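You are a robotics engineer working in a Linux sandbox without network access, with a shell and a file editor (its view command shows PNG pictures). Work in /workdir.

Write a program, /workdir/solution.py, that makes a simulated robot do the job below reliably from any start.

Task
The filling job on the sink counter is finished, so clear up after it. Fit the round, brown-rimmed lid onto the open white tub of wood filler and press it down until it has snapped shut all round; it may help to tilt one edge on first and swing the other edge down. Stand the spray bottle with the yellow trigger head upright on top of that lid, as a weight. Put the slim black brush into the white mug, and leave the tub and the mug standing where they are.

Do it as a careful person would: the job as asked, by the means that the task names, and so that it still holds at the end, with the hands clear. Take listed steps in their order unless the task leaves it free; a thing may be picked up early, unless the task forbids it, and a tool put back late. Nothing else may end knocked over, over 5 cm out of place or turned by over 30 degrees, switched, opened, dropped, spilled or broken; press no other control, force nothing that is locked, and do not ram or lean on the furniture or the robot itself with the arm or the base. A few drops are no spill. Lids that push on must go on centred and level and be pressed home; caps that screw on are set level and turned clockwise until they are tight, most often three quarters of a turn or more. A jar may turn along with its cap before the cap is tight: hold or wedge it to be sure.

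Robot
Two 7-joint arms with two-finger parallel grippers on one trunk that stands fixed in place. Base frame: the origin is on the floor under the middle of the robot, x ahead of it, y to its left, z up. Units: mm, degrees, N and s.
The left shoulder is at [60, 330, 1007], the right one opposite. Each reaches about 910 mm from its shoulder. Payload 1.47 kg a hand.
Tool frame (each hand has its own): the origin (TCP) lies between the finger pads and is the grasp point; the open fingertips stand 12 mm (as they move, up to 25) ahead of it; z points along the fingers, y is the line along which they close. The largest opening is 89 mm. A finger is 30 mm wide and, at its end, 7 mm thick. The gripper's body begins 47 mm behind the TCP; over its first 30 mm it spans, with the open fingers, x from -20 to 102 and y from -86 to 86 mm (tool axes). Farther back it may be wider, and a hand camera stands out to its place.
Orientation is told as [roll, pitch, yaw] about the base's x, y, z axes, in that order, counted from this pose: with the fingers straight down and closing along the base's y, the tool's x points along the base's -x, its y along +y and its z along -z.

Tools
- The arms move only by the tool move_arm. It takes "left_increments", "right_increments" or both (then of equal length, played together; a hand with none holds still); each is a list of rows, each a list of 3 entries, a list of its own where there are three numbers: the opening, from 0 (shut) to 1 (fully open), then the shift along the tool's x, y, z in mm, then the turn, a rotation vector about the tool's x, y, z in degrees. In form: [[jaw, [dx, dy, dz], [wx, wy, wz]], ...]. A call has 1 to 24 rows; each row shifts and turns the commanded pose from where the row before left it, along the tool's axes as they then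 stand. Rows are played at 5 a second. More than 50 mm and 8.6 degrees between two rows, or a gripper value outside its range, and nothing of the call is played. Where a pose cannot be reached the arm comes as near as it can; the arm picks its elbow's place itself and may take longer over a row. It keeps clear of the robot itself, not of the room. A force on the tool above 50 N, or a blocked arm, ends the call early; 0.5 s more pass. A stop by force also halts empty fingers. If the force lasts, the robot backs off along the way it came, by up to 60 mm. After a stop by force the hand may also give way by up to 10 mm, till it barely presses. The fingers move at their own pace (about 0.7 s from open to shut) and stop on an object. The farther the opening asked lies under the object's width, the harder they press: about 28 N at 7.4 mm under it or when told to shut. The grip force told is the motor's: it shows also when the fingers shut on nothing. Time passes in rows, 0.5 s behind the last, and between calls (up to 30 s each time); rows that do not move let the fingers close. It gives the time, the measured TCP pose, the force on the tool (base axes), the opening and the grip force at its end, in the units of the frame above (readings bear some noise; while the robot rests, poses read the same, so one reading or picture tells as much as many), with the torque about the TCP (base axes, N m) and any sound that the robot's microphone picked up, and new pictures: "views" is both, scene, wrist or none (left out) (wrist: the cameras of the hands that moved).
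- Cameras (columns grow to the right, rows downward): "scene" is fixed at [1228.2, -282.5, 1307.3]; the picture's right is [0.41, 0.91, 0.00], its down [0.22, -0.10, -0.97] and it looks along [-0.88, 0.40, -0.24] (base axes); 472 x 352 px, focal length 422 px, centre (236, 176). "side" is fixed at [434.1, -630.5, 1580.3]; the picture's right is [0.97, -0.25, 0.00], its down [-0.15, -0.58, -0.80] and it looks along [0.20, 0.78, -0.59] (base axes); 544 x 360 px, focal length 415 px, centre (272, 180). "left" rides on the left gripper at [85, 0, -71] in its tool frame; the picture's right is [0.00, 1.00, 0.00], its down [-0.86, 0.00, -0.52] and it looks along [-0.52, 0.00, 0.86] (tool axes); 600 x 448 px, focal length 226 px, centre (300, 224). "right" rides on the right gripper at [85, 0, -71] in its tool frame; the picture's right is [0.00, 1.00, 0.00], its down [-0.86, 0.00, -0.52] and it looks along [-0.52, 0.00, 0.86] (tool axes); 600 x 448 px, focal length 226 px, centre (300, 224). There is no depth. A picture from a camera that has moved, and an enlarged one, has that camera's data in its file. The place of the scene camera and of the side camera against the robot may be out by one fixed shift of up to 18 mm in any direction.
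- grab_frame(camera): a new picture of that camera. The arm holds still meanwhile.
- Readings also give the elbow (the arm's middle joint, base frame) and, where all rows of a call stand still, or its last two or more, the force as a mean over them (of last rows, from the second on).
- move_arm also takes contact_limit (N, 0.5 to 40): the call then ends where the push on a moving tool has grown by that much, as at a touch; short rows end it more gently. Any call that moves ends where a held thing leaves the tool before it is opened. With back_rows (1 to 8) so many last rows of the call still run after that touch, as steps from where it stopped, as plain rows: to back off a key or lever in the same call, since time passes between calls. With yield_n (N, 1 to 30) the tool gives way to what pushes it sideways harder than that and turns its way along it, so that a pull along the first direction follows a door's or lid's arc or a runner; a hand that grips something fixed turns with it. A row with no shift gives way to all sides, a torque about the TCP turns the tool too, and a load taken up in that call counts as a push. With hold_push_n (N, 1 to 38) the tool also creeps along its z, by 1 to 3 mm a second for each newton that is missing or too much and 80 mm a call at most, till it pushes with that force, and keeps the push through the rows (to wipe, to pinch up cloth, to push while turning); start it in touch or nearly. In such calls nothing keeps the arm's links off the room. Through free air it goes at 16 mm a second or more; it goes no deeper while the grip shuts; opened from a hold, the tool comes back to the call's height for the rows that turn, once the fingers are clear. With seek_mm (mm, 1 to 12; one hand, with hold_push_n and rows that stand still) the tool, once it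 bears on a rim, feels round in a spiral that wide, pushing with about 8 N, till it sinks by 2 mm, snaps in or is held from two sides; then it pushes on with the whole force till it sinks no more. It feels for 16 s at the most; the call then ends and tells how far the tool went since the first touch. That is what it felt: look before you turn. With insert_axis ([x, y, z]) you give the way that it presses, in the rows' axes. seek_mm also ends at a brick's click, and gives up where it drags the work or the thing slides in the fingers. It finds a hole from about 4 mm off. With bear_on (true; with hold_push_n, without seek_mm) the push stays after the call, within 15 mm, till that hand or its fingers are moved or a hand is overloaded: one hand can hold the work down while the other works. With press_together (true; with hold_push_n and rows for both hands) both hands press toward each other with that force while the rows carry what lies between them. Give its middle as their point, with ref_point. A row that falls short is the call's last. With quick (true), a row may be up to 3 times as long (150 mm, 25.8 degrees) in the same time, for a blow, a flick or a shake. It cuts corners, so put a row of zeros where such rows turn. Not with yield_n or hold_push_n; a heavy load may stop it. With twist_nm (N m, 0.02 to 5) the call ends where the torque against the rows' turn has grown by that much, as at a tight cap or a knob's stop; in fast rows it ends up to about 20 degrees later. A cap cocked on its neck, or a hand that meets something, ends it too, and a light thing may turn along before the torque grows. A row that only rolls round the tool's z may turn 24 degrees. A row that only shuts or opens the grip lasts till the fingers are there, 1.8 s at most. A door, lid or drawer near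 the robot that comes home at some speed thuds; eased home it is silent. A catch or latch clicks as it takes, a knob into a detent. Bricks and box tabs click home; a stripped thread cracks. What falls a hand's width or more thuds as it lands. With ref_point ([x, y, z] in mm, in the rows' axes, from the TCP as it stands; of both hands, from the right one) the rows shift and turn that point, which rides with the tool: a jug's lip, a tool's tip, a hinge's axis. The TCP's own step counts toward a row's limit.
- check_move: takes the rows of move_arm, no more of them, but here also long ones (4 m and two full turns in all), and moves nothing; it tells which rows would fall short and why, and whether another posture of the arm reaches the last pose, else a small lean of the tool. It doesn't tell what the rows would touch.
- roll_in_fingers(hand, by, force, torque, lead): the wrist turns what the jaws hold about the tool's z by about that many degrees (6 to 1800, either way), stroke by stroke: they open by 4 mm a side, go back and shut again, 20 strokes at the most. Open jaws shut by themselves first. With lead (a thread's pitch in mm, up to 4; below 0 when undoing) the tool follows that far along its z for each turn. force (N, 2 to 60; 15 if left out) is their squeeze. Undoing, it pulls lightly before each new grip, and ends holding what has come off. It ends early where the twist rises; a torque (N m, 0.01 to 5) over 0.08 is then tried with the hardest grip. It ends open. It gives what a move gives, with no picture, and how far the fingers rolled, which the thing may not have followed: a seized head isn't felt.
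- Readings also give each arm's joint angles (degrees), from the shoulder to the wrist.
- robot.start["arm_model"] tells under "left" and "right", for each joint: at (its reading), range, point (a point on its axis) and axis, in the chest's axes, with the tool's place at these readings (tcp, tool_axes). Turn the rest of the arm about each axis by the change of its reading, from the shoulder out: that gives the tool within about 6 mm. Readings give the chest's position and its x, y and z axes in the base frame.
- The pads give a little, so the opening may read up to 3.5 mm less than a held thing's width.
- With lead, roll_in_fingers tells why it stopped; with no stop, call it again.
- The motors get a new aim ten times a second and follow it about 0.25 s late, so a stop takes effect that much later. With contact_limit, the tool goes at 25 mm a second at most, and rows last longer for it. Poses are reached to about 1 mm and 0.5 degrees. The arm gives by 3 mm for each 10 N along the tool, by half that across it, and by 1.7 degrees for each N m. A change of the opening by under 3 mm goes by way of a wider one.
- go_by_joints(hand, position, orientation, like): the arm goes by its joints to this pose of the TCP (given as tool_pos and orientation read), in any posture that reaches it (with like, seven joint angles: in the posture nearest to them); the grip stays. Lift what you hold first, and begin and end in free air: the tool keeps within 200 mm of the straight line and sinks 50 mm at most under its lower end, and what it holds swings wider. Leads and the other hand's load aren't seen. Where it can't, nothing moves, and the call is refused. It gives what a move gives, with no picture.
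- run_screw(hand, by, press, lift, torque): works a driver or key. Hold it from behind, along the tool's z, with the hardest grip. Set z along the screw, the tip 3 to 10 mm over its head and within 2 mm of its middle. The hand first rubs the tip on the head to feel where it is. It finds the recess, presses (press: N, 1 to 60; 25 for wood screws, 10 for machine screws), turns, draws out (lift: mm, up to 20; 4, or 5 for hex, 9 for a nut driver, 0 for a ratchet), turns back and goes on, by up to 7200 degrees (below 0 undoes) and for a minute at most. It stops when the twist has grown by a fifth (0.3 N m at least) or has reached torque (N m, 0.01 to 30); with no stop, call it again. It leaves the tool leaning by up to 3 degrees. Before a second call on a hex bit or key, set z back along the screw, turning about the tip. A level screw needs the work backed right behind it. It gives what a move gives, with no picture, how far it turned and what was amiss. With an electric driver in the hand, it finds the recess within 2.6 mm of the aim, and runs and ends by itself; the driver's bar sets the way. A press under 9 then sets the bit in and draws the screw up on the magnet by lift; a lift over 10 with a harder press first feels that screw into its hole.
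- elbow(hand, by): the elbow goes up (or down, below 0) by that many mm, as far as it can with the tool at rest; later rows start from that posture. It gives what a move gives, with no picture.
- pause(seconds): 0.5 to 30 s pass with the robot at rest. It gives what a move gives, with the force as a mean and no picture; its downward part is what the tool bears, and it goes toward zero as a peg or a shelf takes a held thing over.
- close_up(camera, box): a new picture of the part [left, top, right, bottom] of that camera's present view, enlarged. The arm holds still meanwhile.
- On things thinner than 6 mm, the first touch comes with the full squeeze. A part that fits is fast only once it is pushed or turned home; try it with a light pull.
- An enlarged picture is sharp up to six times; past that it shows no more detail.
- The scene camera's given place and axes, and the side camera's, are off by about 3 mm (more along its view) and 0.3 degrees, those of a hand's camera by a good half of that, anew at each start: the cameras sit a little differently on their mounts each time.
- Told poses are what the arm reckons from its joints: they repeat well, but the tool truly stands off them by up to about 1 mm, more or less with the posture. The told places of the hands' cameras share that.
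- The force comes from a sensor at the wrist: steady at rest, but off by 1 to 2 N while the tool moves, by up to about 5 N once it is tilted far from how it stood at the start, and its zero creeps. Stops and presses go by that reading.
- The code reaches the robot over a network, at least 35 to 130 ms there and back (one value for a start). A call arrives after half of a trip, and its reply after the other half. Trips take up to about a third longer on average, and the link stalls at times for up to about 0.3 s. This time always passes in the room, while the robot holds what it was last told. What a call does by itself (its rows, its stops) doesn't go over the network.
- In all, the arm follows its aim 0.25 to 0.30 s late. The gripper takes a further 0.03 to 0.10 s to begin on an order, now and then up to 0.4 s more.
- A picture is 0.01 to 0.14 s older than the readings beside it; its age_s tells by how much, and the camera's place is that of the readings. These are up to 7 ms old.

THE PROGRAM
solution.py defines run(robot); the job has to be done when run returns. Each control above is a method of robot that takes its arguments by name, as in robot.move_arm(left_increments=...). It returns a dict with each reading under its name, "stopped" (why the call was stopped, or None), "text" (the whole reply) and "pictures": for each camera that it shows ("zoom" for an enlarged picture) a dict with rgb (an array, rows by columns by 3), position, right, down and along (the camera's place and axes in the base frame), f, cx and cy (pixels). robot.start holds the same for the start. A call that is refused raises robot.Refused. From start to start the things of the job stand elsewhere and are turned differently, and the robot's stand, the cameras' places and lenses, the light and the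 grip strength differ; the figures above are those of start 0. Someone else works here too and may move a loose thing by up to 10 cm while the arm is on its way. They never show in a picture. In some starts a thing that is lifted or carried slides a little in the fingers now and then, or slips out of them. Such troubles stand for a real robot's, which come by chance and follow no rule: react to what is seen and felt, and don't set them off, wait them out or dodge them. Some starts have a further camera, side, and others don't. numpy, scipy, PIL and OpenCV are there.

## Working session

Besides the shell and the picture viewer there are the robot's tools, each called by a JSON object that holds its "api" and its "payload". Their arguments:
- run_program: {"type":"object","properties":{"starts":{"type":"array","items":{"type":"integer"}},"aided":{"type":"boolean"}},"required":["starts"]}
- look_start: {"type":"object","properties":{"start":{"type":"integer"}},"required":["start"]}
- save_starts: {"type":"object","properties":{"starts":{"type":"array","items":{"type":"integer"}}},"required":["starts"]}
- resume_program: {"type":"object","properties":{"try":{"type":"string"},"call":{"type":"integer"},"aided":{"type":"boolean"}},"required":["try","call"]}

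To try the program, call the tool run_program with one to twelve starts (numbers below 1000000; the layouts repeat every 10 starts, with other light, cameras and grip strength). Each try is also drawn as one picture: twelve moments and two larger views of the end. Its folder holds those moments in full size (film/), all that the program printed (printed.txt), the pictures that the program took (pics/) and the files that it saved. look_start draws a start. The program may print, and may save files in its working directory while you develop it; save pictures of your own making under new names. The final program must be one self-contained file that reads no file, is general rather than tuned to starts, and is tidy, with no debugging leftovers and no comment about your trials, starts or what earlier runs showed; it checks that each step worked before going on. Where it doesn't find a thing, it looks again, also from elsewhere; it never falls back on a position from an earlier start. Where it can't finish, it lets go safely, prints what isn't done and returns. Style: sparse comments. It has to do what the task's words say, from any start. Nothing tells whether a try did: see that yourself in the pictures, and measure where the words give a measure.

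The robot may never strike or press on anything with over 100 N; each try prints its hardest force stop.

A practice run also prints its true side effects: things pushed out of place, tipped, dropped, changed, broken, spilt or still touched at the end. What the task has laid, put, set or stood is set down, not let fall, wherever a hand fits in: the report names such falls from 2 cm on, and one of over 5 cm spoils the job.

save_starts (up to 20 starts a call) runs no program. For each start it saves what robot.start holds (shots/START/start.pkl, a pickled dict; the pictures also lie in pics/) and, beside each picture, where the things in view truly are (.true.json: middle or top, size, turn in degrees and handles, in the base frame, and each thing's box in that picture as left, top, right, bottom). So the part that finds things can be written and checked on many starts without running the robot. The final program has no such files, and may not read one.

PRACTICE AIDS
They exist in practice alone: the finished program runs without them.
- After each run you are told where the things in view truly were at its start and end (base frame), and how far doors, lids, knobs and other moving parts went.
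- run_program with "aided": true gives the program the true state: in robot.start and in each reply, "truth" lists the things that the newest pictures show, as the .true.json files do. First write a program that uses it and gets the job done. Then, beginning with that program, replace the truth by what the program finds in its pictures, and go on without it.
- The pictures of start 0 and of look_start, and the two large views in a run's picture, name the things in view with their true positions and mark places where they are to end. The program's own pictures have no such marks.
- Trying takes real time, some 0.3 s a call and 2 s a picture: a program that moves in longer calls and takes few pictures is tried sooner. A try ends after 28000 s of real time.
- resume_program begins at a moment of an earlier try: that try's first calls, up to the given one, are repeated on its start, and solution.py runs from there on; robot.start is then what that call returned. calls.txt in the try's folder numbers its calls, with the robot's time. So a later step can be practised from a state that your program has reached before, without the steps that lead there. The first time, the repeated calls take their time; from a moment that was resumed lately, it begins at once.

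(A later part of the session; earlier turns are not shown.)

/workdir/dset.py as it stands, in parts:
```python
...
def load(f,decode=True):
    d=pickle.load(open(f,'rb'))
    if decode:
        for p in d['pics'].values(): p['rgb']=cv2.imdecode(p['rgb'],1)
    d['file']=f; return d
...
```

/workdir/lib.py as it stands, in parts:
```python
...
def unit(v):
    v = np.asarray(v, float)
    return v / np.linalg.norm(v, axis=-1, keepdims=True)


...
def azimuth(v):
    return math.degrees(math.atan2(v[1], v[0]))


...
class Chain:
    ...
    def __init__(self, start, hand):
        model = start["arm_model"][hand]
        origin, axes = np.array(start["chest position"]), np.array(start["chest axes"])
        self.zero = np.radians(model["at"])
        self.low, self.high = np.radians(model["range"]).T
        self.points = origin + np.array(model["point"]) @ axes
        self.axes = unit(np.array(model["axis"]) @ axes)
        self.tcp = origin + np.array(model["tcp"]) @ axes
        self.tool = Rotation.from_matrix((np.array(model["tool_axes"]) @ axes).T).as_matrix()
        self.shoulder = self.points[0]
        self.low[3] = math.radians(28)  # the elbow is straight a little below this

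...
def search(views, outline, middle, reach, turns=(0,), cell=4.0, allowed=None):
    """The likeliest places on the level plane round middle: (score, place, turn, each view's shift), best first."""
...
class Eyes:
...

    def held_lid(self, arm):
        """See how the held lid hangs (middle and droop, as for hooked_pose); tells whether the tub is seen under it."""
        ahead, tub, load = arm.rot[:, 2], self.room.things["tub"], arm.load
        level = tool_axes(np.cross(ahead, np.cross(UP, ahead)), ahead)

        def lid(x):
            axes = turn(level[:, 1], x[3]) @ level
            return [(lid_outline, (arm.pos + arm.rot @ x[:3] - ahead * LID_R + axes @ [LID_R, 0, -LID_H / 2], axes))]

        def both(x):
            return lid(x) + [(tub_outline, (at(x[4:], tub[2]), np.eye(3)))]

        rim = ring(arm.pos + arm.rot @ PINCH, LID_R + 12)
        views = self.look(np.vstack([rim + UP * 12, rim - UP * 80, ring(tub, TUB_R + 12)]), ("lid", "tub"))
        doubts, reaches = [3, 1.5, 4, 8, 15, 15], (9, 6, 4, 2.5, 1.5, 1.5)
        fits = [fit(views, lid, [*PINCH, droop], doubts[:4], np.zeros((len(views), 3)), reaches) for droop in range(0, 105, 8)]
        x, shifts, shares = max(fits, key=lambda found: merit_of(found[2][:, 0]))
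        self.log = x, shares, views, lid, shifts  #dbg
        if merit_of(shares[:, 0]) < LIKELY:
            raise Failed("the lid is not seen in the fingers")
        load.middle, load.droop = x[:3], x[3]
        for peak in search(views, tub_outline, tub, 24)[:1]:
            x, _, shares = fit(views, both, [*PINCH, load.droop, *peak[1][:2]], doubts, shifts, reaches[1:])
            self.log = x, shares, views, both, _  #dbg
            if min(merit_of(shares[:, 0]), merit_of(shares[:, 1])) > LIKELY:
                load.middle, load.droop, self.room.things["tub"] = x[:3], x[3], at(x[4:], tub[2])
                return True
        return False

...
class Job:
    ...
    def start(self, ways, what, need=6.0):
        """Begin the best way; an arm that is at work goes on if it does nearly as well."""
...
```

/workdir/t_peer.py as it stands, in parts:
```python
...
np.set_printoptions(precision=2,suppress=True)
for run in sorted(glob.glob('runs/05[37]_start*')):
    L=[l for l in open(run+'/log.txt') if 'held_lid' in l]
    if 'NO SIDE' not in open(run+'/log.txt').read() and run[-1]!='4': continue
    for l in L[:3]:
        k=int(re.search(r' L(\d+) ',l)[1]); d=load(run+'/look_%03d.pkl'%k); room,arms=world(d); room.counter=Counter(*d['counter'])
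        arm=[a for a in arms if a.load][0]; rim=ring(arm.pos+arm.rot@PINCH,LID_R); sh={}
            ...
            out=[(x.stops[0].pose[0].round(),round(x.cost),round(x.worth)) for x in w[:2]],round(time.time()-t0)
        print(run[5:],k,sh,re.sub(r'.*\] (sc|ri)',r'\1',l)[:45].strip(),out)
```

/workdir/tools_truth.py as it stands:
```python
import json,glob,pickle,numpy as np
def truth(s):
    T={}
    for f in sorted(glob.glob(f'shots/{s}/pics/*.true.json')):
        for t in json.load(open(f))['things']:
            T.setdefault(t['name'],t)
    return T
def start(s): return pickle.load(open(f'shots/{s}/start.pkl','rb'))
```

{"api": "run_program", "payload": {"starts": [90,91,92,93,94,95,96,97,98,99,54,34], "aided": true}}

```text
start 90: the program ran to its end; ended at 532 s after 411 calls; force stops 0; side effects: none; picture: runs/061_start90/film.png
truly, at the start (base frame, mm): wood filler tub middle [685.0, -109.0, 990.0], turned 164.0 degrees; spray bottle of green cleaner middle [662.0, 207.0, 1064.0], turned -45.0 degrees; lid middle [581.0, -213.0, 950.0], turned -45.0 degrees; black detail brush middle [638.0, 60.0, 949.0], turned -123.0 degrees; enamel mug middle [768.0, 24.0, 985.0], turned -45.0 degrees; spray trigger middle [642.0, 228.0, 1196.0], turned to -0.0 degrees (shut 0.0, open 18.0); spray head middle [657.0, 213.0, 1100.0], turned -45.0 degrees
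truly, at the end (base frame, mm): wood filler tub middle [684.0, -108.0, 990.0], turned 163.0 degrees; spray bottle of green cleaner middle [684.0, -106.0, 1157.0], turned -47.0 degrees; lid middle [684.0, -108.0, 1033.0], turned -45.0 degrees; black detail brush middle [774.0, 24.0, 1001.0], turned -39.0 degrees; enamel mug middle [767.0, 25.0, 985.0], turned -45.0 degrees; spray trigger middle [664.0, -85.0, 1289.0], turned to -0.0 degrees (shut 0.0, open 18.0); spray head middle [679.0, -101.0, 1193.0], turned -47.0 degrees
truly, parts that move: spray trigger turns from 0 (shut) to 18 (open) degrees: -0 at the start, -0 to -0 on the way, -0 at the end; swing spout turns from -35 (shut) to 70 (open) degrees: 0 at the start, 0 to 0 on the way, 0 at the end; hot tap turns from 0 (shut) to 85 (open) degrees: 0 at the start, 0 to 0 on the way, 0 at the end; cold tap turns from 0 (shut) to 85 (open) degrees: 0 at the start, 0 to 0 on the way, 0 at the end
NO SIDE
282s #193 the right hand did not get there (out of reach)
352s #254 the right hand did not get there (out of reach)
end 530s 410 calls

start 91: the program ran to its end; ended at 594 s after 548 calls; force stops 0; side effects: none; picture: runs/061_start91/film.png
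truly, at the start (base frame, mm): wood filler tub middle [685.0, -174.0, 990.0], turned -143.0 degrees; spray bottle of green cleaner middle [617.0, 182.0, 1064.0], turned -45.0 degrees; lid middle [535.0, -238.0, 950.0], turned -45.0 degrees; black detail brush middle [571.0, -26.0, 949.0], turned 65.0 degrees; enamel mug middle [723.0, -1.0, 985.0], turned -45.0 degrees; spray trigger middle [597.0, 202.0, 1196.0], turned to -0.0 degrees (shut 0.0, open 18.0); spray head middle [612.0, 187.0, 1100.0], turned -45.0 degrees
truly, at the end (base frame, mm): wood filler tub middle [684.0, -168.0, 990.0], turned -143.0 degrees; spray bottle of green cleaner middle [686.0, -168.0, 1157.0], turned -49.0 degrees; lid middle [684.0, -168.0, 1033.0], turned -47.0 degrees; black detail brush middle [737.0, -2.0, 1012.0], turned 145.0 degrees; enamel mug middle [722.0, -1.0, 985.0], turned -45.0 degrees; spray trigger middle [667.0, -146.0, 1289.0], turned to -0.0 degrees (shut 0.0, open 18.0); spray head middle [681.0, -162.0, 1193.0], turned -49.0 degrees
truly, parts that move: spray trigger turns from 0 (shut) to 18 (open) degrees: -0 at the start, -0 to -0 on the way, -0 at the end; swing spout turns from -35 (shut) to 70 (open) degrees: 0 at the start, 0 to 0 on the way, 0 at the end; hot tap turns from 0 (shut) to 85 (open) degrees: 0 at the start, 0 to 0 on the way, 0 at the end; cold tap turns from 0 (shut) to 85 (open) degrees: 0 at the start, 0 to 0 on the way, 0 at the end
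388s #339 the brush slipped out of the fingers
448s #394 the brush slipped out of the fingers
502s #449 the brush slipped out of the fingers
end 592s 546 calls

start 92: the program ran to its end; ended at 394 s after 292 calls; force stops 0; side effects: none; picture: runs/061_start92/film.png
truly, at the start (base frame, mm): wood filler tub middle [664.0, -128.0, 990.0], turned 20.0 degrees; spray bottle of green cleaner middle [611.0, 188.0, 1064.0], turned -45.0 degrees; lid middle [529.0, -232.0, 950.0], turned -45.0 degrees; black detail brush middle [567.0, 45.0, 949.0], turned 87.0 degrees; enamel mug middle [716.0, 5.0, 985.0], turned -45.0 degrees; spray trigger middle [590.0, 209.0, 1196.0], turned to -0.0 degrees (shut 0.0, open 18.0); spray head middle [606.0, 193.0, 1100.0], turned -45.0 degrees
truly, at the end (base frame, mm): wood filler tub middle [663.0, -126.0, 990.0], turned 21.0 degrees; spray bottle of green cleaner middle [662.0, -127.0, 1157.0], turned -48.0 degrees; lid middle [663.0, -126.0, 1033.0], turned -50.0 degrees; black detail brush middle [720.0, 7.0, 1004.0], turned 134.0 degrees; enamel mug middle [716.0, 5.0, 985.0], turned -45.0 degrees; spray trigger middle [643.0, -105.0, 1289.0], turned to -0.0 degrees (shut 0.0, open 18.0); spray head middle [657.0, -121.0, 1193.0], turned -48.0 degrees
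truly, parts that move: spray trigger turns from 0 (shut) to 18 (open) degrees: -0 at the start, -0 to -0 on the way, -0 at the end; swing spout turns from -35 (shut) to 70 (open) degrees: 0 at the start, 0 to 0 on the way, 0 at the end; hot tap turns from 0 (shut) to 85 (open) degrees: 0 at the start, 0 to 0 on the way, 0 at the end; cold tap turns from 0 (shut) to 85 (open) degrees: 0 at the start, 0 to 0 on the way, 0 at the end
NO SIDE
end 392s 292 calls

start 93: the program ran to its end; ended at 493 s after 404 calls; force stops 0; side effects: none; picture: runs/061_start93/film.png
truly, at the start (base frame, mm): wood filler tub middle [624.0, -172.0, 990.0], turned 120.0 degrees; spray bottle of green cleaner middle [572.0, 175.0, 1064.0], turned -45.0 degrees; lid middle [490.0, -245.0, 950.0], turned -45.0 degrees; black detail brush middle [549.0, 35.0, 949.0], turned -92.0 degrees; enamel mug middle [740.0, -36.0, 985.0], turned 87.0 degrees; spray trigger middle [552.0, 195.0, 1196.0], turned to -0.0 degrees (shut 0.0, open 18.0); spray head middle [567.0, 180.0, 1100.0], turned -45.0 degrees
truly, at the end (base frame, mm): wood filler tub middle [623.0, -171.0, 990.0], turned 120.0 degrees; spray bottle of green cleaner middle [633.0, -176.0, 1158.0], turned -94.0 degrees; lid middle [623.0, -171.0, 1034.0], turned -45.0 degrees; black detail brush middle [756.0, -48.0, 1004.0], turned 170.0 degrees; enamel mug middle [740.0, -36.0, 985.0], turned 87.0 degrees; spray head middle [634.0, -168.0, 1195.0], turned -94.0 degrees; spray trigger middle [635.0, -147.0, 1290.0], turned to -0.0 degrees (shut 0.0, open 18.0)
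truly, parts that move: spray trigger turns from 0 (shut) to 18 (open) degrees: -0 at the start, -0 to -0 on the way, -0 at the end; swing spout turns from -35 (shut) to 70 (open) degrees: 0 at the start, 0 to 0 on the way, 0 at the end; hot tap turns from 0 (shut) to 85 (open) degrees: 0 at the start, 0 to 0 on the way, 0 at the end; cold tap turns from 0 (shut) to 85 (open) degrees: 0 at the start, 0 to 0 on the way, 0 at the end
NO SIDE
112s #71 the left hand did not get there (out of reach)
139s #92 the left hand did not get there (out of reach)
403s #313 the brush slipped out of the fingers
end 491s 402 calls

start 94: the program ran to its end; ended at 390 s after 296 calls; force stops 0; side effects: none; picture: runs/061_start94/film.png
truly, at the start (base frame, mm): wood filler tub middle [420.0, -569.0, 990.0], turned -90.0 degrees; spray bottle of green cleaner middle [615.0, -320.0, 1064.0], turned -90.0 degrees; lid middle [260.0, -559.0, 950.0], turned -90.0 degrees; black detail brush middle [438.0, -374.0, 949.0], turned 101.0 degrees; enamel mug middle [560.0, -524.0, 985.0], turned -90.0 degrees; spray head middle [615.0, -313.0, 1100.0], turned -90.0 degrees; spray trigger middle [615.0, -291.0, 1196.0], turned to -0.0 degrees (shut 0.0, open 18.0)
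truly, at the end (base frame, mm): wood filler tub middle [420.0, -569.0, 990.0], turned -90.0 degrees; spray bottle of green cleaner middle [422.0, -567.0, 1157.0], turned -94.0 degrees; lid middle [420.0, -569.0, 1033.0], turned -114.0 degrees; black detail brush middle [567.0, -528.0, 1005.0], turned 83.0 degrees; enamel mug middle [560.0, -524.0, 985.0], turned -90.0 degrees; spray trigger middle [424.0, -538.0, 1289.0], turned to -0.0 degrees (shut 0.0, open 18.0); spray head middle [422.0, -559.0, 1193.0], turned -94.0 degrees
truly, parts that move: spray trigger turns from 0 (shut) to 18 (open) degrees: -0 at the start, -0 to -0 on the way, -0 at the end; swing spout turns from -35 (shut) to 70 (open) degrees: 0 at the start, 0 to 0 on the way, 0 at the end; hot tap turns from 0 (shut) to 85 (open) degrees: 0 at the start, 0 to 0 on the way, 0 at the end; cold tap turns from 0 (shut) to 85 (open) degrees: 0 at the start, 0 to 0 on the way, 0 at the end
NO SIDE
end 388s 296 calls

start 95: the program ran to its end; ended at 440 s after 325 calls; force stops 0; side effects: none; picture: runs/061_start95/film.png
truly, at the start (base frame, mm): wood filler tub middle [662.0, -139.0, 990.0], turned -45.0 degrees; spray bottle of green cleaner middle [624.0, 175.0, 1064.0], turned -45.0 degrees; lid middle [542.0, -245.0, 950.0], turned -45.0 degrees; black detail brush middle [548.0, 50.0, 949.0], turned -175.0 degrees; enamel mug middle [768.0, -23.0, 985.0], turned 89.0 degrees; spray trigger middle [604.0, 195.0, 1196.0], turned to -0.0 degrees (shut 0.0, open 18.0); spray head middle [619.0, 180.0, 1100.0], turned -45.0 degrees
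truly, at the end (base frame, mm): wood filler tub middle [662.0, -138.0, 990.0], turned -45.0 degrees; spray bottle of green cleaner middle [662.0, -138.0, 1157.0], turned -54.0 degrees; lid middle [662.0, -138.0, 1033.0], turned -45.0 degrees; black detail brush middle [796.0, -46.0, 1012.0], turned 148.0 degrees; enamel mug middle [768.0, -23.0, 985.0], turned 89.0 degrees; spray trigger middle [645.0, -114.0, 1289.0], turned to -0.0 degrees (shut 0.0, open 18.0); spray head middle [657.0, -131.0, 1193.0], turned -54.0 degrees
truly, parts that move: spray trigger turns from 0 (shut) to 18 (open) degrees: -0 at the start, -0 to -0 on the way, -0 at the end; swing spout turns from -35 (shut) to 70 (open) degrees: 0 at the start, 0 to 0 on the way, 0 at the end; hot tap turns from 0 (shut) to 85 (open) degrees: 0 at the start, 0 to 0 on the way, 0 at the end; cold tap turns from 0 (shut) to 85 (open) degrees: 0 at the start, 0 to 0 on the way, 0 at the end
NO SIDE
145s #83 the left hand did not get there (out of reach)
end 438s 324 calls

start 96: the program ran to its end; ended at 560 s after 489 calls; force stops 0; side effects: none; picture: runs/061_start96/film.png
truly, at the start (base frame, mm): wood filler tub middle [654.0, -139.0, 990.0], turned -31.0 degrees; spray bottle of green cleaner middle [630.0, 169.0, 1064.0], turned -45.0 degrees; lid middle [546.0, -249.0, 950.0], turned -45.0 degrees; black detail brush middle [584.0, -13.0, 949.0], turned 62.0 degrees; enamel mug middle [771.0, -32.0, 985.0], turned 100.0 degrees; spray trigger middle [610.0, 190.0, 1196.0], turned to -0.0 degrees (shut 0.0, open 18.0); spray head middle [625.0, 175.0, 1100.0], turned -45.0 degrees
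truly, at the end (base frame, mm): wood filler tub middle [649.0, -133.0, 990.0], turned -31.0 degrees; spray bottle of green cleaner middle [646.0, -131.0, 1157.0], turned -45.0 degrees; lid middle [649.0, -133.0, 1033.0], turned -44.0 degrees; black detail brush middle [644.0, -64.0, 956.0], turned 43.0 degrees; enamel mug middle [771.0, -32.0, 985.0], turned 100.0 degrees; spray trigger middle [626.0, -111.0, 1289.0], turned to -0.0 degrees (shut 0.0, open 18.0); spray head middle [641.0, -126.0, 1193.0], turned -45.0 degrees
truly, parts that move: spray trigger turns from 0 (shut) to 18 (open) degrees: -0 at the start, -0 to -0 on the way, -0 at the end; swing spout turns from -35 (shut) to 70 (open) degrees: 0 at the start, 0 to 0 on the way, 0 at the end; hot tap turns from 0 (shut) to 85 (open) degrees: 0 at the start, 0 to 0 on the way, 0 at the end; cold tap turns from 0 (shut) to 85 (open) degrees: 0 at the start, 0 to 0 on the way, 0 at the end
NO SIDE
143s #87 the left hand did not get there (out of reach)
465s #355 the brush slipped out of the fingers
476s #383 no free way to the brush
476s #398 no free way to the brush
476s #413 no free way to the brush
476s #428 no free way to the brush
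476s #443 no free way to the brush
476s #458 no free way to the brush
476s #473 no free way to the brush
476s #488 Not done: putting the brush into the mug.
end 476s 488 calls

start 97: the program ran to its end; ended at 538 s after 494 calls; force stops 0; side effects: none; picture: runs/061_start97/film.png
truly, at the start (base frame, mm): wood filler tub middle [714.0, -143.0, 990.0], turned 45.0 degrees; spray bottle of green cleaner middle [695.0, 175.0, 1064.0], turned -45.0 degrees; lid middle [613.0, -245.0, 950.0], turned -45.0 degrees; black detail brush middle [658.0, -60.0, 949.0], turned 51.0 degrees; enamel mug middle [774.0, 28.0, 985.0], turned -42.0 degrees; spray trigger middle [675.0, 195.0, 1196.0], turned to -0.0 degrees (shut 0.0, open 18.0); spray head middle [690.0, 180.0, 1100.0], turned -45.0 degrees
truly, at the end (base frame, mm): wood filler tub middle [715.0, -142.0, 990.0], turned 45.0 degrees; spray bottle of green cleaner middle [714.0, -139.0, 1157.0], turned -63.0 degrees; lid middle [715.0, -142.0, 1033.0], turned -47.0 degrees; black detail brush middle [735.0, 36.0, 1013.0], turned 22.0 degrees; enamel mug middle [775.0, 29.0, 985.0], turned -42.0 degrees; spray head middle [711.0, -133.0, 1193.0], turned -63.0 degrees; spray trigger middle [701.0, -114.0, 1289.0], turned to -0.0 degrees (shut 0.0, open 18.0)
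truly, parts that move: spray trigger turns from 0 (shut) to 18 (open) degrees: -0 at the start, -0 to -0 on the way, -0 at the end; swing spout turns from -35 (shut) to 70 (open) degrees: 0 at the start, 0 to 0 on the way, 0 at the end; hot tap turns from 0 (shut) to 85 (open) degrees: 0 at the start, 0 to 0 on the way, 0 at the end; cold tap turns from 0 (shut) to 85 (open) degrees: 0 at the start, 0 to 0 on the way, 0 at the end
296s #239 the bottle has slid in the fingers
445s #391 the brush slipped out of the fingers
end 537s 494 calls

start 98: the program ran to its end; ended at 396 s after 325 calls; force stops 1, the hardest at 65 N; side effects: none; picture: runs/061_start98/film.png
truly, at the start (base frame, mm): wood filler tub middle [628.0, -175.0, 990.0], turned -45.0 degrees; spray bottle of green cleaner middle [590.0, 138.0, 1064.0], turned -45.0 degrees; lid middle [508.0, -281.0, 950.0], turned -45.0 degrees; black detail brush middle [563.0, -109.0, 949.0], turned 43.0 degrees; enamel mug middle [695.0, -45.0, 985.0], turned -45.0 degrees; spray trigger middle [570.0, 158.0, 1196.0], turned to -0.0 degrees (shut 0.0, open 18.0); spray head middle [585.0, 143.0, 1100.0], turned -45.0 degrees
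truly, at the end (base frame, mm): wood filler tub middle [632.0, -169.0, 990.0], turned -41.0 degrees; spray bottle of green cleaner middle [641.0, -160.0, 1158.0], turned -44.0 degrees; lid middle [632.0, -170.0, 1034.0], turned -41.0 degrees; black detail brush middle [663.0, -26.0, 1018.0], turned 1.0 degrees; enamel mug middle [698.0, -43.0, 985.0], turned -45.0 degrees; spray trigger middle [620.0, -140.0, 1290.0], turned to -0.0 degrees (shut 0.0, open 18.0); spray head middle [635.0, -155.0, 1195.0], turned -44.0 degrees
truly, parts that move: spray trigger turns from 0 (shut) to 18 (open) degrees: -0 at the start, -0 to -0 on the way, -0 at the end; swing spout turns from -35 (shut) to 70 (open) degrees: 0 at the start, 0 to 0 on the way, 0 at the end; hot tap turns from 0 (shut) to 85 (open) degrees: 0 at the start, 0 to 0 on the way, 0 at the end; cold tap turns from 0 (shut) to 85 (open) degrees: 0 at the start, 0 to 0 on the way, 0 at the end
NO SIDE
323s #229 the right hand did not get there (stopped in row 21 (right hand): the force on the tool passed its limit at 65 N (the readings are from after the stop); the commanded pose is now the measured one)
end 394s 324 calls

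start 99: the program ran to its end; ended at 587 s after 527 calls; force stops 0; side effects: none; picture: runs/061_start99/film.png
truly, at the start (base frame, mm): wood filler tub middle [625.0, -143.0, 990.0], turned 166.0 degrees; spray bottle of green cleaner middle [578.0, 180.0, 1064.0], turned -45.0 degrees; lid middle [496.0, -240.0, 950.0], turned -45.0 degrees; black detail brush middle [570.0, 19.0, 949.0], turned 65.0 degrees; enamel mug middle [728.0, 3.0, 985.0], turned 118.0 degrees; spray trigger middle [557.0, 201.0, 1196.0], turned to -0.0 degrees (shut 0.0, open 18.0); spray head middle [572.0, 186.0, 1100.0], turned -45.0 degrees
truly, at the end (base frame, mm): wood filler tub middle [621.0, -142.0, 990.0], turned 166.0 degrees; spray bottle of green cleaner middle [621.0, -141.0, 1158.0], turned -35.0 degrees; lid middle [620.0, -142.0, 1034.0], turned -42.0 degrees; black detail brush middle [765.0, -10.0, 1013.0], turned 173.0 degrees; enamel mug middle [728.0, 4.0, 985.0], turned 118.0 degrees; spray trigger middle [597.0, -125.0, 1290.0], turned to -0.0 degrees (shut 0.0, open 18.0); spray head middle [614.0, -137.0, 1195.0], turned -35.0 degrees
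truly, parts that move: spray trigger turns from 0 (shut) to 18 (open) degrees: -0 at the start, -0 to -0 on the way, -0 at the end; swing spout turns from -35 (shut) to 70 (open) degrees: 0 at the start, 0 to 0 on the way, 0 at the end; hot tap turns from 0 (shut) to 85 (open) degrees: 0 at the start, 0 to 0 on the way, 0 at the end; cold tap turns from 0 (shut) to 85 (open) degrees: 0 at the start, 0 to 0 on the way, 0 at the end
NO SIDE
455s #365 the brush is not seen in the mug
455s #386 no free way to the brush
455s #407 no free way to the brush
455s #428 no free way to the brush
455s #449 no free way to the brush
455s #470 no free way to the brush
455s #491 no free way to the brush
455s #512 no free way to the brush
455s #527 Not done: putting the brush into the mug.
end 455s 527 calls

start 54: the program ran to its end; ended at 668 s after 518 calls; force stops 0; side effects: none; picture: runs/061_start54/film.png
truly, at the start (base frame, mm): wood filler tub middle [420.0, -569.0, 990.0], turned -90.0 degrees; spray bottle of green cleaner middle [615.0, -320.0, 1064.0], turned -90.0 degrees; lid middle [260.0, -559.0, 950.0], turned -90.0 degrees; black detail brush middle [438.0, -374.0, 949.0], turned 101.0 degrees; enamel mug middle [560.0, -524.0, 985.0], turned -90.0 degrees; spray head middle [615.0, -313.0, 1100.0], turned -90.0 degrees; spray trigger middle [615.0, -291.0, 1196.0], turned to -0.0 degrees (shut 0.0, open 18.0)
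truly, at the end (base frame, mm): wood filler tub middle [420.0, -569.0, 990.0], turned -90.0 degrees; spray bottle of green cleaner middle [422.0, -569.0, 1158.0], turned -95.0 degrees; lid middle [420.0, -569.0, 1034.0], turned -89.0 degrees; black detail brush middle [565.0, -524.0, 1004.0], turned 91.0 degrees; enamel mug middle [560.0, -524.0, 985.0], turned -90.0 degrees; spray trigger middle [424.0, -540.0, 1290.0], turned to -0.0 degrees (shut 0.0, open 18.0); spray head middle [422.0, -561.0, 1195.0], turned -95.0 degrees
truly, parts that move: spray trigger turns from 0 (shut) to 18 (open) degrees: -0 at the start, -0 to -0 on the way, -0 at the end; swing spout turns from -35 (shut) to 70 (open) degrees: 0 at the start, 0 to 0 on the way, 0 at the end; hot tap turns from 0 (shut) to 85 (open) degrees: 0 at the start, 0 to 0 on the way, 0 at the end; cold tap turns from 0 (shut) to 85 (open) degrees: 0 at the start, 0 to 0 on the way, 0 at the end
NO SIDE
155s #97 the lid is not seen in the fingers
243s #154 the lid is not seen in the fingers
348s #229 the lid is not seen in the fingers
end 666s 518 calls

start 34: the program ran to its end; ended at 476 s after 397 calls; force stops 0; side effects: none; picture: runs/061_start34/film.png
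truly, at the start (base frame, mm): wood filler tub middle [420.0, -569.0, 990.0], turned -90.0 degrees; spray bottle of green cleaner middle [615.0, -320.0, 1064.0], turned -90.0 degrees; lid middle [260.0, -559.0, 950.0], turned -90.0 degrees; black detail brush middle [438.0, -374.0, 949.0], turned 101.0 degrees; enamel mug middle [560.0, -524.0, 985.0], turned -90.0 degrees; spray head middle [615.0, -312.0, 1100.0], turned -90.0 degrees; spray trigger middle [615.0, -291.0, 1196.0], turned to -0.0 degrees (shut 0.0, open 18.0)
truly, at the end (base frame, mm): wood filler tub middle [422.0, -569.0, 990.0], turned -90.0 degrees; spray bottle of green cleaner middle [424.0, -567.0, 1157.0], turned -95.0 degrees; lid middle [422.0, -569.0, 1033.0], turned -113.0 degrees; black detail brush middle [572.0, -521.0, 1004.0], turned 115.0 degrees; enamel mug middle [560.0, -524.0, 985.0], turned -90.0 degrees; spray trigger middle [426.0, -539.0, 1289.0], turned to -0.0 degrees (shut 0.0, open 18.0); spray head middle [425.0, -560.0, 1193.0], turned -95.0 degrees
truly, parts that move: spray trigger turns from 0 (shut) to 18 (open) degrees: -0 at the start, -0 to -0 on the way, -0 at the end; swing spout turns from -35 (shut) to 70 (open) degrees: 0 at the start, 0 to 0 on the way, 0 at the end; hot tap turns from 0 (shut) to 85 (open) degrees: 0 at the start, 0 to 0 on the way, 0 at the end; cold tap turns from 0 (shut) to 85 (open) degrees: 0 at the start, 0 to 0 on the way, 0 at the end
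NO SIDE
346s #260 the brush slipped out of the fingers
409s #318 the brush slipped out of the fingers
end 474s 397 calls
```

```bash
cd /workdir && sed -i "s/05\[37\]_start/061_start/" t_x.py; cat > t_x.py <<'E'
from dset import *
for run in sorted(glob.glob('runs/061_start*')):
    L=[l for l in open(run+'/log.txt') if 'held_lid' in l]
    for l in L[:1]+L[-1:]:
        k=int(re.search(r' L(\d+) ',l)[1]); d=load(run+'/look_%03d.pkl'%k,False); h,a=[(h,a) for h,a in d['arms'].items() if a['load']][0]
        m=a['pos']+a['rot']@PINCH
        print(run[5:],k,h,round(azimuth(a['rot'][:,2])),{c:(np.round(p['position']).tolist(),round(math.degrees(math.acos(unit(p['position']-m)@-a['rot'][:,2])))) for c,p in d['pics'].items() if c in('scene','side')},re.sub(r'.*\] (sc|ri)',r'\1',l)[:48].strip())
E
OMP_NUM_THREADS=1 python t_x.py; sed -n '/pressed/,/Done/p' runs/061_start98/log.txt | cut -c1-170 | head -40;  sed -n '/pressed/,/down/p' runs/061_start90/log.txt | cut -c1-170 | grep -v "tub 16\|mug 16"
```

```text
061_start34 20 right -94 {'scene': ([-113.0, -880.0, 1461.0], 120)} sc84/100,89/100 ri35/54,66/66 le0/0,60/66 rel er
061_start34 22 right -94 {'scene': ([-113.0, -880.0, 1461.0], 111)} sc77/85,51/100 ri47/62,79/91 le0/0,24/30 rel err
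061_start54 18 right -94 {'scene': ([-683.0, -627.0, 1491.0], 97)} sc28/75 ri38/58 le0/0 tilt 1
061_start54 54 right -62 {'scene': ([-683.0, -627.0, 1491.0], 63)} sc29/75,62/96 ri44/58,59/86 le28/28,18/18 rel er
061_start90 18 right -10 {'scene': ([149.0, -658.0, 1338.0], 57)} sc29/67,88/100 ri52/58,65/66 le58/59,68/77 rel e
061_start90 20 right -10 {'scene': ([149.0, -658.0, 1338.0], 54)} sc32/65,80/94 ri45/58,61/86 le54/59,24/35 rel er
061_start91 16 left -10 {'scene': ([684.0, -734.0, 1383.0], 99), 'side': ([925.0, -309.0, 1717.0], 114)} sc73/75,98/100 ri39/65,32/37 le47/58,65/66 si84/
061_start91 18 left -10 {'scene': ([684.0, -734.0, 1383.0], 93), 'side': ([925.0, -309.0, 1717.0], 100)} sc66/77,66/100 ri48/63,18/34 le39/58,73/86 si89/
061_start92 16 left -10 {'scene': ([1145.0, -392.0, 1274.0], 158)} sc79/100,85/100 ri32/67,45/53 le47/58,65/66 rel
061_start92 18 left -10 {'scene': ([1145.0, -392.0, 1274.0], 143)} sc93/97,48/100 ri41/67,22/39 le44/58,69/86 rel e
061_start93 26 left -17 {'scene': ([794.0, -750.0, 1444.0], 120)} sc84/93,95/100 ri48/53,27/33 le60/60,65/66 rel e
061_start93 28 left -17 {'scene': ([794.0, -750.0, 1444.0], 118)} sc83/89,50/100 ri58/75,22/40 le32/60,67/81 rel e
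061_start94 18 right -94 {'scene': ([-571.0, -865.0, 1529.0], 110)} sc83/85,89/100 ri41/54,66/66 le0/0,60/66 rel err
061_start94 20 right -94 {'scene': ([-571.0, -865.0, 1529.0], 104)} sc61/77,20/100 ri42/58,61/84 le0/0,32/38 rel err
061_start95 23 left -10 {'scene': ([898.0, -740.0, 1305.0], 120)} sc80/100,92/100 ri36/67,41/53 le45/58,66/66 rel
061_start95 25 left -10 {'scene': ([898.0, -740.0, 1305.0], 114)} sc73/85,63/100 ri41/67,24/43 le45/58,63/84 rel e
061_start96 27 left -10 {'scene': ([188.0, -767.0, 1346.0], 64)} sc44/73,88/100 ri42/67,43/53 le46/60,66/66 rel e
061_start96 29 left -10 {'scene': ([188.0, -767.0, 1346.0], 62)} sc41/73,67/96 ri40/67,24/41 le48/58,73/86 rel er
061_start97 16 left -10 {'scene': ([528.0, -1142.0, 1402.0], 89), 'side': ([1082.0, -143.0, 1721.0], 122)} sc73/75,91/100 ri25/57,49/55 le51/60,66/66 si88/
061_start97 18 left -10 {'scene': ([528.0, -1142.0, 1402.0], 88), 'side': ([1082.0, -143.0, 1721.0], 115)} sc65/75,75/97 ri29/65,18/33 le38/60,70/81 si87/1
061_start98 16 left -17 {'scene': ([1201.0, -103.0, 1336.0], 150)} sc84/100,92/100 ri60/67,23/33 le50/58,66/66 rel
061_start98 18 left -17 {'scene': ([1201.0, -103.0, 1336.0], 136)} sc91/100,53/100 ri55/65,19/36 le52/58,68/84 rel
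061_start99 16 left -10 {'scene': ([31.0, -702.0, 1334.0], 54)} sc54/64,95/100 ri52/61,30/33 le51/58,66/66 rel e
061_start99 18 left -10 {'scene': ([31.0, -702.0, 1334.0], 52)} sc33/60,75/86 ri50/61,18/35 le43/58,70/84 rel er
>> 230s #158 pressed [93.2 93.3 93.2 93.1 93.3] snap
  242s #168 L20 lid 16 [ 626.6 -175.8 1027.4] moved 0 merit 1.58 sc69/74 ri79/100 le90/100 err [-0.4 -0.8 -1.9] 0.2s
  242s #171 L21 bottle 16 [591.3 136.9 944.9] moved 2 merit 1.20 sc90/100 ri51/93 le65/100 err [ 1.3 -1.1 -0.1] 0.2s
  242s #174 L22 mug 16 [684.8 -35.1 944.9] moved 0 merit 1.39 sc54/86 ri83/96 le85/100 err [ 0.4 -0.7 -0.1] 0.2s
  262s #183 L23 bottle 16 [589.5 137.2 944.9] moved 2 merit 1.55 sc93/100 ri82/100 le70/100 err [-0.5 -0.8 -0.1] 0.3s
  265s #188 L24 bottle 16 [589.5 137.2 944.9] moved 0 merit 1.45 sc90/100 ri78/100 le65/100 err [-0.5 -0.8 -0.1] 0.2s
  268s #192 L25 bottle 16 [589.6 137.4 944.9] moved 0 merit 1.43 sc90/100 ri73/93 le65/100 err [-0.4 -0.6 -0.1] 0.3s
  270s #196 L26 bottle 16 [589.9 137.4 944.9] moved 0 merit 1.38 sc90/100 ri67/83 le65/100 err [-0.1 -0.6 -0.1] 0.3s
>> 278s #201 swing [-6.  -3.6  0. ] True 50.8
>> 280s #203 swing [-7.4 -6.9  0. ] True 50.8
>> 283s #205 swing [-7.6 -6.9  0. ] True 50.8
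>> 286s #207 swing [-8.  -4.8  0. ] True 50.8
>> 288s #209 swing [-3.3 -1.4  0. ] True 50.8
>> 291s #211 swing [-1.6 -1.1  0. ] True 50.8
>> 293s #213 swing [-0.3 -0.8  0. ] True 50.8
  293s #215 L27 lid 16 [ 623.4 -174.4 1027.4] moved 4 merit 1.10 sc67/74 le94/100 err [-3.6  0.6 -1.9] 0.1s
>> 303s #219 lowered 9.899806411575582 [-0.3  0.5 -1.3] 50.8
  304s #223 L28 lid 16 [ 623.9 -175.3 1027.4] moved 3 merit 0.65 sc48/74 ri0/6 le69/100 err [-3.1 -0.3 -1.9] 0.3s
>> 304s #223 down [-0.1  0.2  1.9]
    STOP 229 stopped in row 21 (right hand): the force on the tool passed its limit at 65 N (the readings are from after the stop); the commanded pose is now the measured
>> 323s #229 the right hand did not get there (stopped in row 21 (right hand): the force on the tool passed its limit at 65 N (the readings are from after the stop); the 
  331s #237 L29 tub 16 [ 632.6 -170.8  944.9] moved 10 merit 0.68 sc43/53 ri25/35 le40/51 err [ 0.6 -1.8 -0.1] 0.2s
  331s #240 L30 tub 130 [ 632.8 -170.7  944.9] moved 10 merit 0.67 sc41/53 ri26/36 le41/51 err [ 0.8 -1.7 -0.1] 0.3s
  331s #243 L31 tub 16 [ 632.7 -170.8  944.9] moved 0 merit 0.68 sc43/53 ri25/35 le41/51 err [ 0.7 -1.8 -0.1] 0.2s
  331s #246 L32 mug 16 [684.2 -35.1 944.9] moved 1 merit 1.39 sc55/88 ri81/94 le87/100 err [-0.2 -0.7 -0.1] 0.1s
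  331s #249 L33 bottle 16 [ 640.6 -161.7 1036.9] moved 20 merit 1.13 sc57/100 ri67/100 le78/100 err [-0.4 -1.7 -2.1] 0.3s
  331s #252 L34 bottle 130 [ 641.6 -161.7 1036.9] moved 21 merit 1.10 sc53/100 ri69/100 le77/100 err [ 0.6 -1.7 -2.1] 2.3s
  331s #255 L35 bottle 16 [ 640.6 -161.7 1036.9] moved 1 merit 1.14 sc57/100 ri68/100 le77/100 err [-0.4 -1.7 -2.1] 0.2s
  331s #258 L36 lid 16 [ 630.8 -170.3 1027.4] moved 7 merit 0.96 sc31/38 ri59/74 le60/70 err [-1.2 -0.3 -1.9] 0.3s
  331s #261 L37 bottle 16 [ 640.6 -161.6 1036.9] moved 0 merit 0.86 sc61/100 ri68/100 le46/100 err [-0.4 -1.6 -2.1] 0.2s
  331s #264 L38 mug 16 [684.4 -35.3 944.9] moved 0 merit 1.39 sc57/86 ri77/92 le88/100 err [ 0.  -0.9 -0.1] 0.1s
  331s #267 L39 brush 16 [ 558.4 -107.6  949.6] moved 1 merit 1.35 sc34/38 ri90/100 le81/100 err [ 2.6 -1.1 -0.4] yaw 1 1.2s
  350s #273 L40 brush 16 [ 557.7 -108.1  949.6] moved 1 merit 1.28 sc38/40 ri81/100 le80/100 err [ 1.9 -1.7 -0.4] yaw -0 1.1s
  353s #277 L41 brush 16 [ 557.4 -108.2  949.6] moved 0 merit 1.17 sc38/40 ri70/88 le76/97 err [ 1.6 -1.8 -0.4] yaw -1 1.4s
  359s #283 L42 brush 16 [ 556.7 -108.6  949.6] moved 1 merit 0.90 sc34/40 ri64/88 le51/72 err [ 0.9 -2.2 -0.4] yaw -1 1.1s
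>> 359s #283 brush (1, 136, 30, 0, -1) right [0.1 0.  0.2]
  373s #291 L43 held_brush 1.61 0 [-2.9 -5.3  1.6]
  373s #294 L44 mug 16 [683.  -34.8 944.9] moved 2 merit 0.85 sc54/86 ri3/6 le85/100 err [-1.4 -0.4 -0.1] 0.1s
>> 382s #297 in mug True [-1.8 -1.4  1.3] 9.1
  382s #299 L45 mug 16 [687.7 -31.8 944.9] moved 6 merit 0.48 sc52/85 ri32/34 err [ 0.4  0.6 -0.1] 0.1s
>> 234s #149 pressed [89.4 89.2 89.3 89.3 89.5] snap
  246s #159 L22 lid 16 [ 685.8 -105.8 1027.2] moved 2 merit 1.25 sc34/74 ri81/100 le92/100 err [ 1.8  2.2 -1.1] 0.2s
  246s #162 L23 bottle 16 [664.  208.2 944.7] moved 2 merit 1.14 sc73/100 ri62/100 le68/100 err [ 2.   1.2 -0.3] 0.2s
  262s #172 L25 bottle 16 [665.3 209.1 944.7] moved 2 merit 1.04 sc27/27 ri72/100 le72/100 err [ 3.3  2.1 -0.3] 0.3s
  265s #177 L26 bottle 16 [665.8 209.3 944.7] moved 1 merit 0.95 sc20/20 ri69/100 le70/100 err [ 3.8  2.3 -0.3] 0.2s
  267s #181 L27 bottle 16 [666.1 209.5 944.7] moved 1 merit 0.94 sc16/16 ri72/100 le70/100 err [ 4.1  2.5 -0.3] 0.2s
  270s #185 L28 bottle 16 [666.3 209.4 944.7] moved 1 merit 0.78 sc13/16 ri58/88 le67/100 err [ 4.3  2.4 -0.3] 0.3s
>> 279s #190 swing [3.3 5.9 0. ] True 49.6
>> 281s #192 swing [-2.2 -5.   0. ] True 49.6
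>> 282s #193 the right hand did not get there (out of reach)
>> 297s #199 lowered 8.400104722897368 [-0.1  0.4 -0.8] 49.6
  314s #217 L31 bottle 16 [658.7 197.2 944.7] moved 2 merit 1.04 sc69/100 ri61/100 le63/100 err [ 0.7 -1.8 -0.3] 0.2s
  314s #220 L32 lid 16 [ 685.6 -105.8 1027.2] moved 0 merit 1.22 sc33/74 ri80/100 le90/100 err [ 1.6  2.2 -1.1] 0.2s
  314s #223 L33 bottle 16 [660.  199.3 944.7] moved 2 merit 1.09 sc71/100 ri59/100 le68/100 err [ 2.   0.3 -0.3] 0.2s
  332s #233 L35 bottle 16 [661.4 199.9 944.7] moved 2 merit 0.99 sc27/27 ri69/100 le70/100 err [ 3.4  0.9 -0.3] 0.3s
  335s #238 L36 bottle 16 [661.9 199.7 944.7] moved 1 merit 0.82 sc20/27 ri71/100 le57/100 err [ 3.9  0.7 -0.3] 0.2s
  338s #242 L37 bottle 16 [662.1 199.8 944.7] moved 1 merit 0.87 sc18/23 ri72/97 le63/100 err [ 4.1  0.8 -0.3] 0.3s
  340s #246 L38 bottle 16 [660.9 197.8 944.7] moved 2 merit 0.67 sc16/20 ri53/81 le57/100 err [ 2.9 -1.2 -0.3] 0.3s
>> 348s #251 swing [-3.9 -6.6  0. ] True 49.6
>> 352s #253 swing [5.6 8.1 0. ] True 49.6
>> 352s #254 the right hand did not get there (out of reach)
>> 368s #260 lowered 8.600100853031336 [-0.7  0.7 -0.7] 49.6
  385s #278 L41 bottle 16 [660.3 186.5 944.7] moved 2 merit 1.07 sc68/100 ri66/100 le62/100 err [ 0.3 -0.5 -0.3] 0.2s
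  385s #281 L42 lid 16 [ 685.7 -105.6 1027.2] moved 0 merit 1.23 sc33/74 ri79/100 le92/100 err [ 1.7  2.4 -1.1] 0.1s
  385s #284 L43 bottle 16 [661.4 188.3 944.7] moved 2 merit 1.04 sc68/100 ri56/100 le69/100 err [ 1.4  1.3 -0.3] 0.3s
  410s #296 L45 bottle 16 [664.1 188.5 944.7] moved 3 merit 1.13 sc67/100 ri69/100 le65/100 err [ 4.1  1.5 -0.3] 0.2s
  415s #301 L46 bottle 16 [664.5 188.5 944.7] moved 0 merit 1.23 sc65/93 ri75/100 le70/100 err [ 4.5  1.5 -0.3] 0.2s
  417s #305 L47 bottle 16 [664.6 188.6 944.7] moved 1 merit 1.15 sc51/74 ri72/97 le72/100 err [ 4.6  1.6 -0.3] 0.3s
  420s #309 L48 bottle 16 [664.3 188.4 944.7] moved 0 merit 0.98 sc32/55 ri66/83 le70/100 err [ 4.3  1.4 -0.3] 0.2s
>> 427s #314 swing [-0.8 -1.5  0. ] True 50.9
>> 430s #316 swing [-7.6 -6.3  0. ] True 50.9
>> 433s #318 swing [-0.6  0.3  0. ] True 50.9
>> 435s #320 swing [-4.2 -4.8  0. ] True 50.9
>> 438s #322 swing [ 0.9 -3.7  0. ] True 50.9
>> 441s #324 swing [-0.9 -1.5  0. ] True 50.9
>> 444s #326 swing [-4.4 -6.4  0. ] True 50.9
  444s #328 L49 lid 16 [ 685.1 -105.9 1027.2] moved 1 merit 0.74 sc33/74 le92/100 err [ 1.1  2.1 -1.1] 0.1s
>> 454s #332 lowered 9.200028526313872 [-0.3  1.1 -0.8] 50.9
  455s #336 L50 lid 16 [ 685.1 -106.4 1027.2] moved 1 merit 0.56 sc29/38 ri0/6 le68/100 err [ 1.1  1.6 -1.1] 0.3s
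>> 455s #336 down [-0.4 -0.2  1.2]
```

View /workdir/runs/061_start98/film.png

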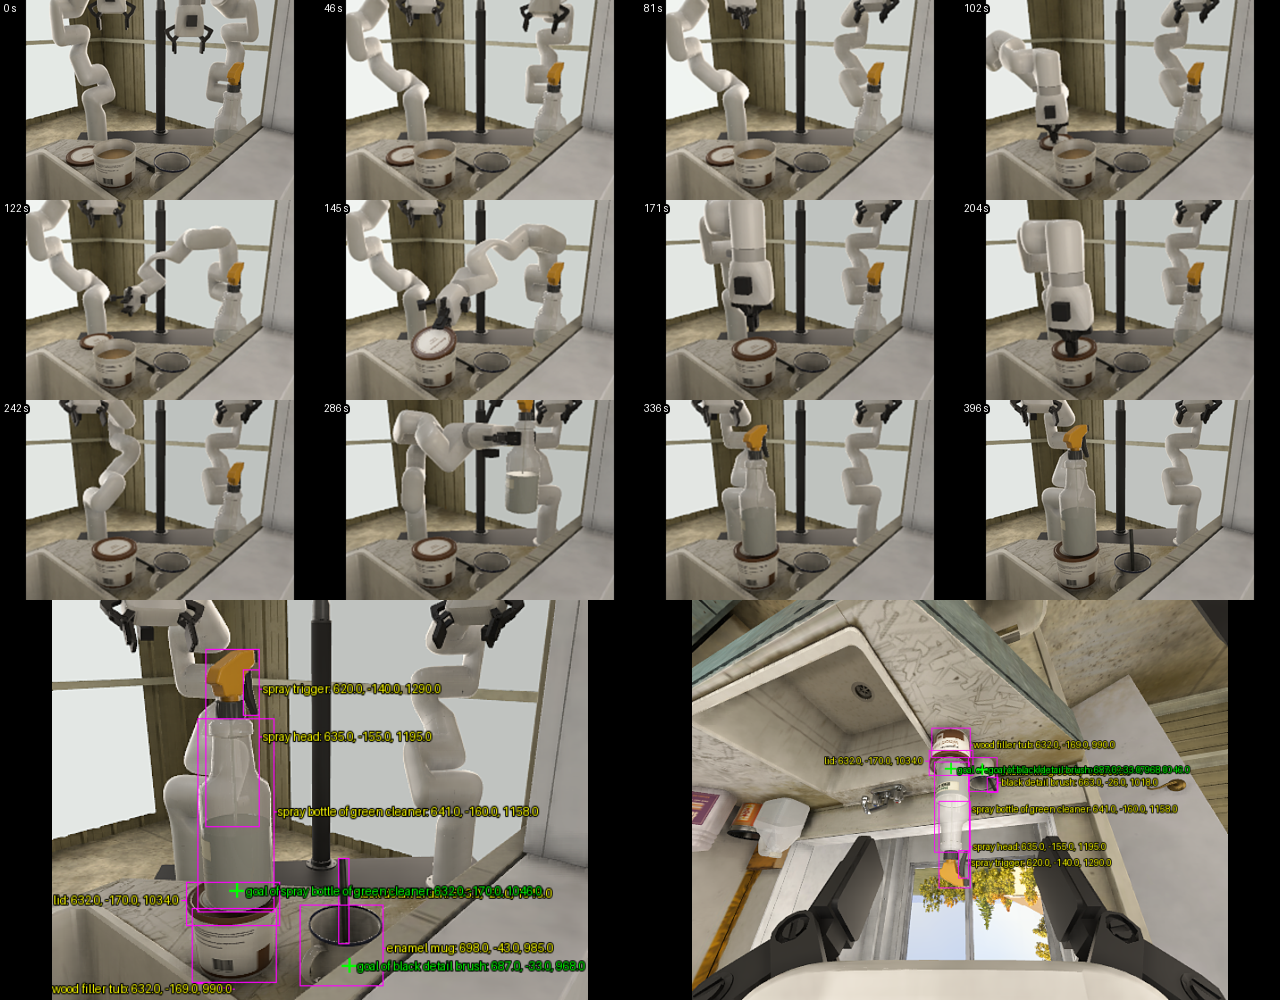

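```bash
cd /workdir && sed -n 222,234p runs/061_start98/calls.txt; sed -n 64,74p runs/061_start93/calls.txt;  sed -n 76,85p runs/061_start95/calls.txt; sed -n 80,89p runs/061_start96/calls.txt; sed -n 186,194p runs/061_start90/calls.txt; cat > solution.py <<'E'
def run(robot):
    print(robot.start['text'][:1500])
E
```

```text
222 304.3 s close_up
223 304.4 s close_up
224 306.6 s move_arm
225 307.8 s pause
226 310.2 s move_arm
227 313.3 s go_by_joints
228 317.5 s go_by_joints
229 322.7 s move_arm
230 325.1 s go_by_joints
231 326.9 s go_by_joints
232 328.6 s go_by_joints
233 329.8 s go_by_joints
234 330.8 s move_arm
64 98.4 s close_up
65 98.5 s close_up
66 98.7 s close_up
67 101.8 s go_by_joints
68 103.3 s move_arm
69 108.0 s move_arm
70 110.5 s go_by_joints
71 111.8 s move_arm
72 113.9 s go_by_joints
73 115.2 s move_arm
74 115.3 s close_up
76 128.3 s go_by_joints
77 129.8 s move_arm
78 134.4 s move_arm
79 136.6 s go_by_joints
80 138.5 s go_by_joints
81 140.3 s go_by_joints
82 142.2 s go_by_joints
83 144.6 s move_arm
84 146.3 s go_by_joints
85 148.1 s go_by_joints
80 126.9 s go_by_joints
81 128.3 s move_arm
82 132.7 s move_arm
83 134.9 s go_by_joints
84 136.7 s go_by_joints
85 138.6 s go_by_joints
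86 140.4 s go_by_joints
87 142.7 s move_arm
88 144.2 s go_by_joints
89 146.0 s go_by_joints
186 271.8 s pause
187 273.7 s move_arm
188 276.0 s move_arm
189 277.6 s move_arm
190 278.8 s pause
191 280.2 s move_arm
192 281.4 s pause
193 282.4 s move_arm
194 283.6 s pause
```

{"api": "resume_program", "payload": {"try": "061_start93", "call": 71}}

```text
start 93: the program ran to its end; ended at 112 s after 0 calls; force stops 0; side effects: none; picture: runs/062_start93/film.png
truly, at the start (base frame, mm): wood filler tub middle [624.0, -172.0, 990.0], turned 120.0 degrees; spray bottle of green cleaner middle [572.0, 175.0, 1064.0], turned -45.0 degrees; lid middle [490.0, -245.0, 950.0], turned -45.0 degrees; black detail brush middle [549.0, 35.0, 949.0], turned -92.0 degrees; enamel mug middle [740.0, -36.0, 985.0], turned 87.0 degrees; spray trigger middle [552.0, 195.0, 1196.0], turned to -0.0 degrees (shut 0.0, open 18.0); spray head middle [567.0, 180.0, 1100.0], turned -45.0 degrees
truly, at the end (base frame, mm): wood filler tub middle [624.0, -172.0, 990.0], turned 120.0 degrees; spray bottle of green cleaner middle [572.0, 175.0, 1064.0], turned -45.0 degrees; lid middle [445.0, -236.0, 950.0], turned -45.0 degrees; black detail brush middle [549.0, 35.0, 949.0], turned -92.0 degrees; enamel mug middle [740.0, -36.0, 985.0], turned 87.0 degrees; spray trigger middle [552.0, 195.0, 1196.0], turned to -0.0 degrees (shut 0.0, open 18.0); spray head middle [567.0, 180.0, 1100.0], turned -45.0 degrees
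truly, parts that move: spray trigger turns from 0 (shut) to 18 (open) degrees: -0 at the start, -0 to -0 on the way, -0 at the end
clock: 111.8
left_tool_pos: [207.7, 77.1, 1405.5]
left_orientation: [-19.8, -44.3, 18.4]
left_ft_force: [-0.3, 0.2, -0.2]
left_moment: [-0.04, -0.05, -0.03]
left_opening: 29.6
left_grasp_force: 0.1
left_joint angles: [122.2, -26.5, -7.3, 81.1, -62.0, 122.6, -90.7]
left_elbow: [110.2, 397.0, 1293.0]
left hand out of reach, approached as far as the arm can: row 3 (row 3: the arm would meet the robot's body; short by 8.0 mm and 2.0 degrees)
right_tool_pos: [288.8, -208.4, 1346.5]
right_orientation: [-0.2, -30.6, 28.1]
right_ft_force: [0.1, -0.1, 0.0]
right_moment: [0.0, 0.02, 0.0]
right_opening: 88.9
right_grasp_force: 0.1
right_joint angles: [82.6, -47.5, -12.0, 95.2, -31.2, 105.5, -150.9]
right_elbow: [47.9, -511.1, 1243.0]
left joints allow a turn about the tool's z of: [80.0, -280.0]
chest position: [-0.1, -0.2, 1007.0]
chest axes: [[1.0, 0.0, 0.0001], [0.0, 1.0, 0.0001], [-0.0001, -0.0001, 1.0]]
```

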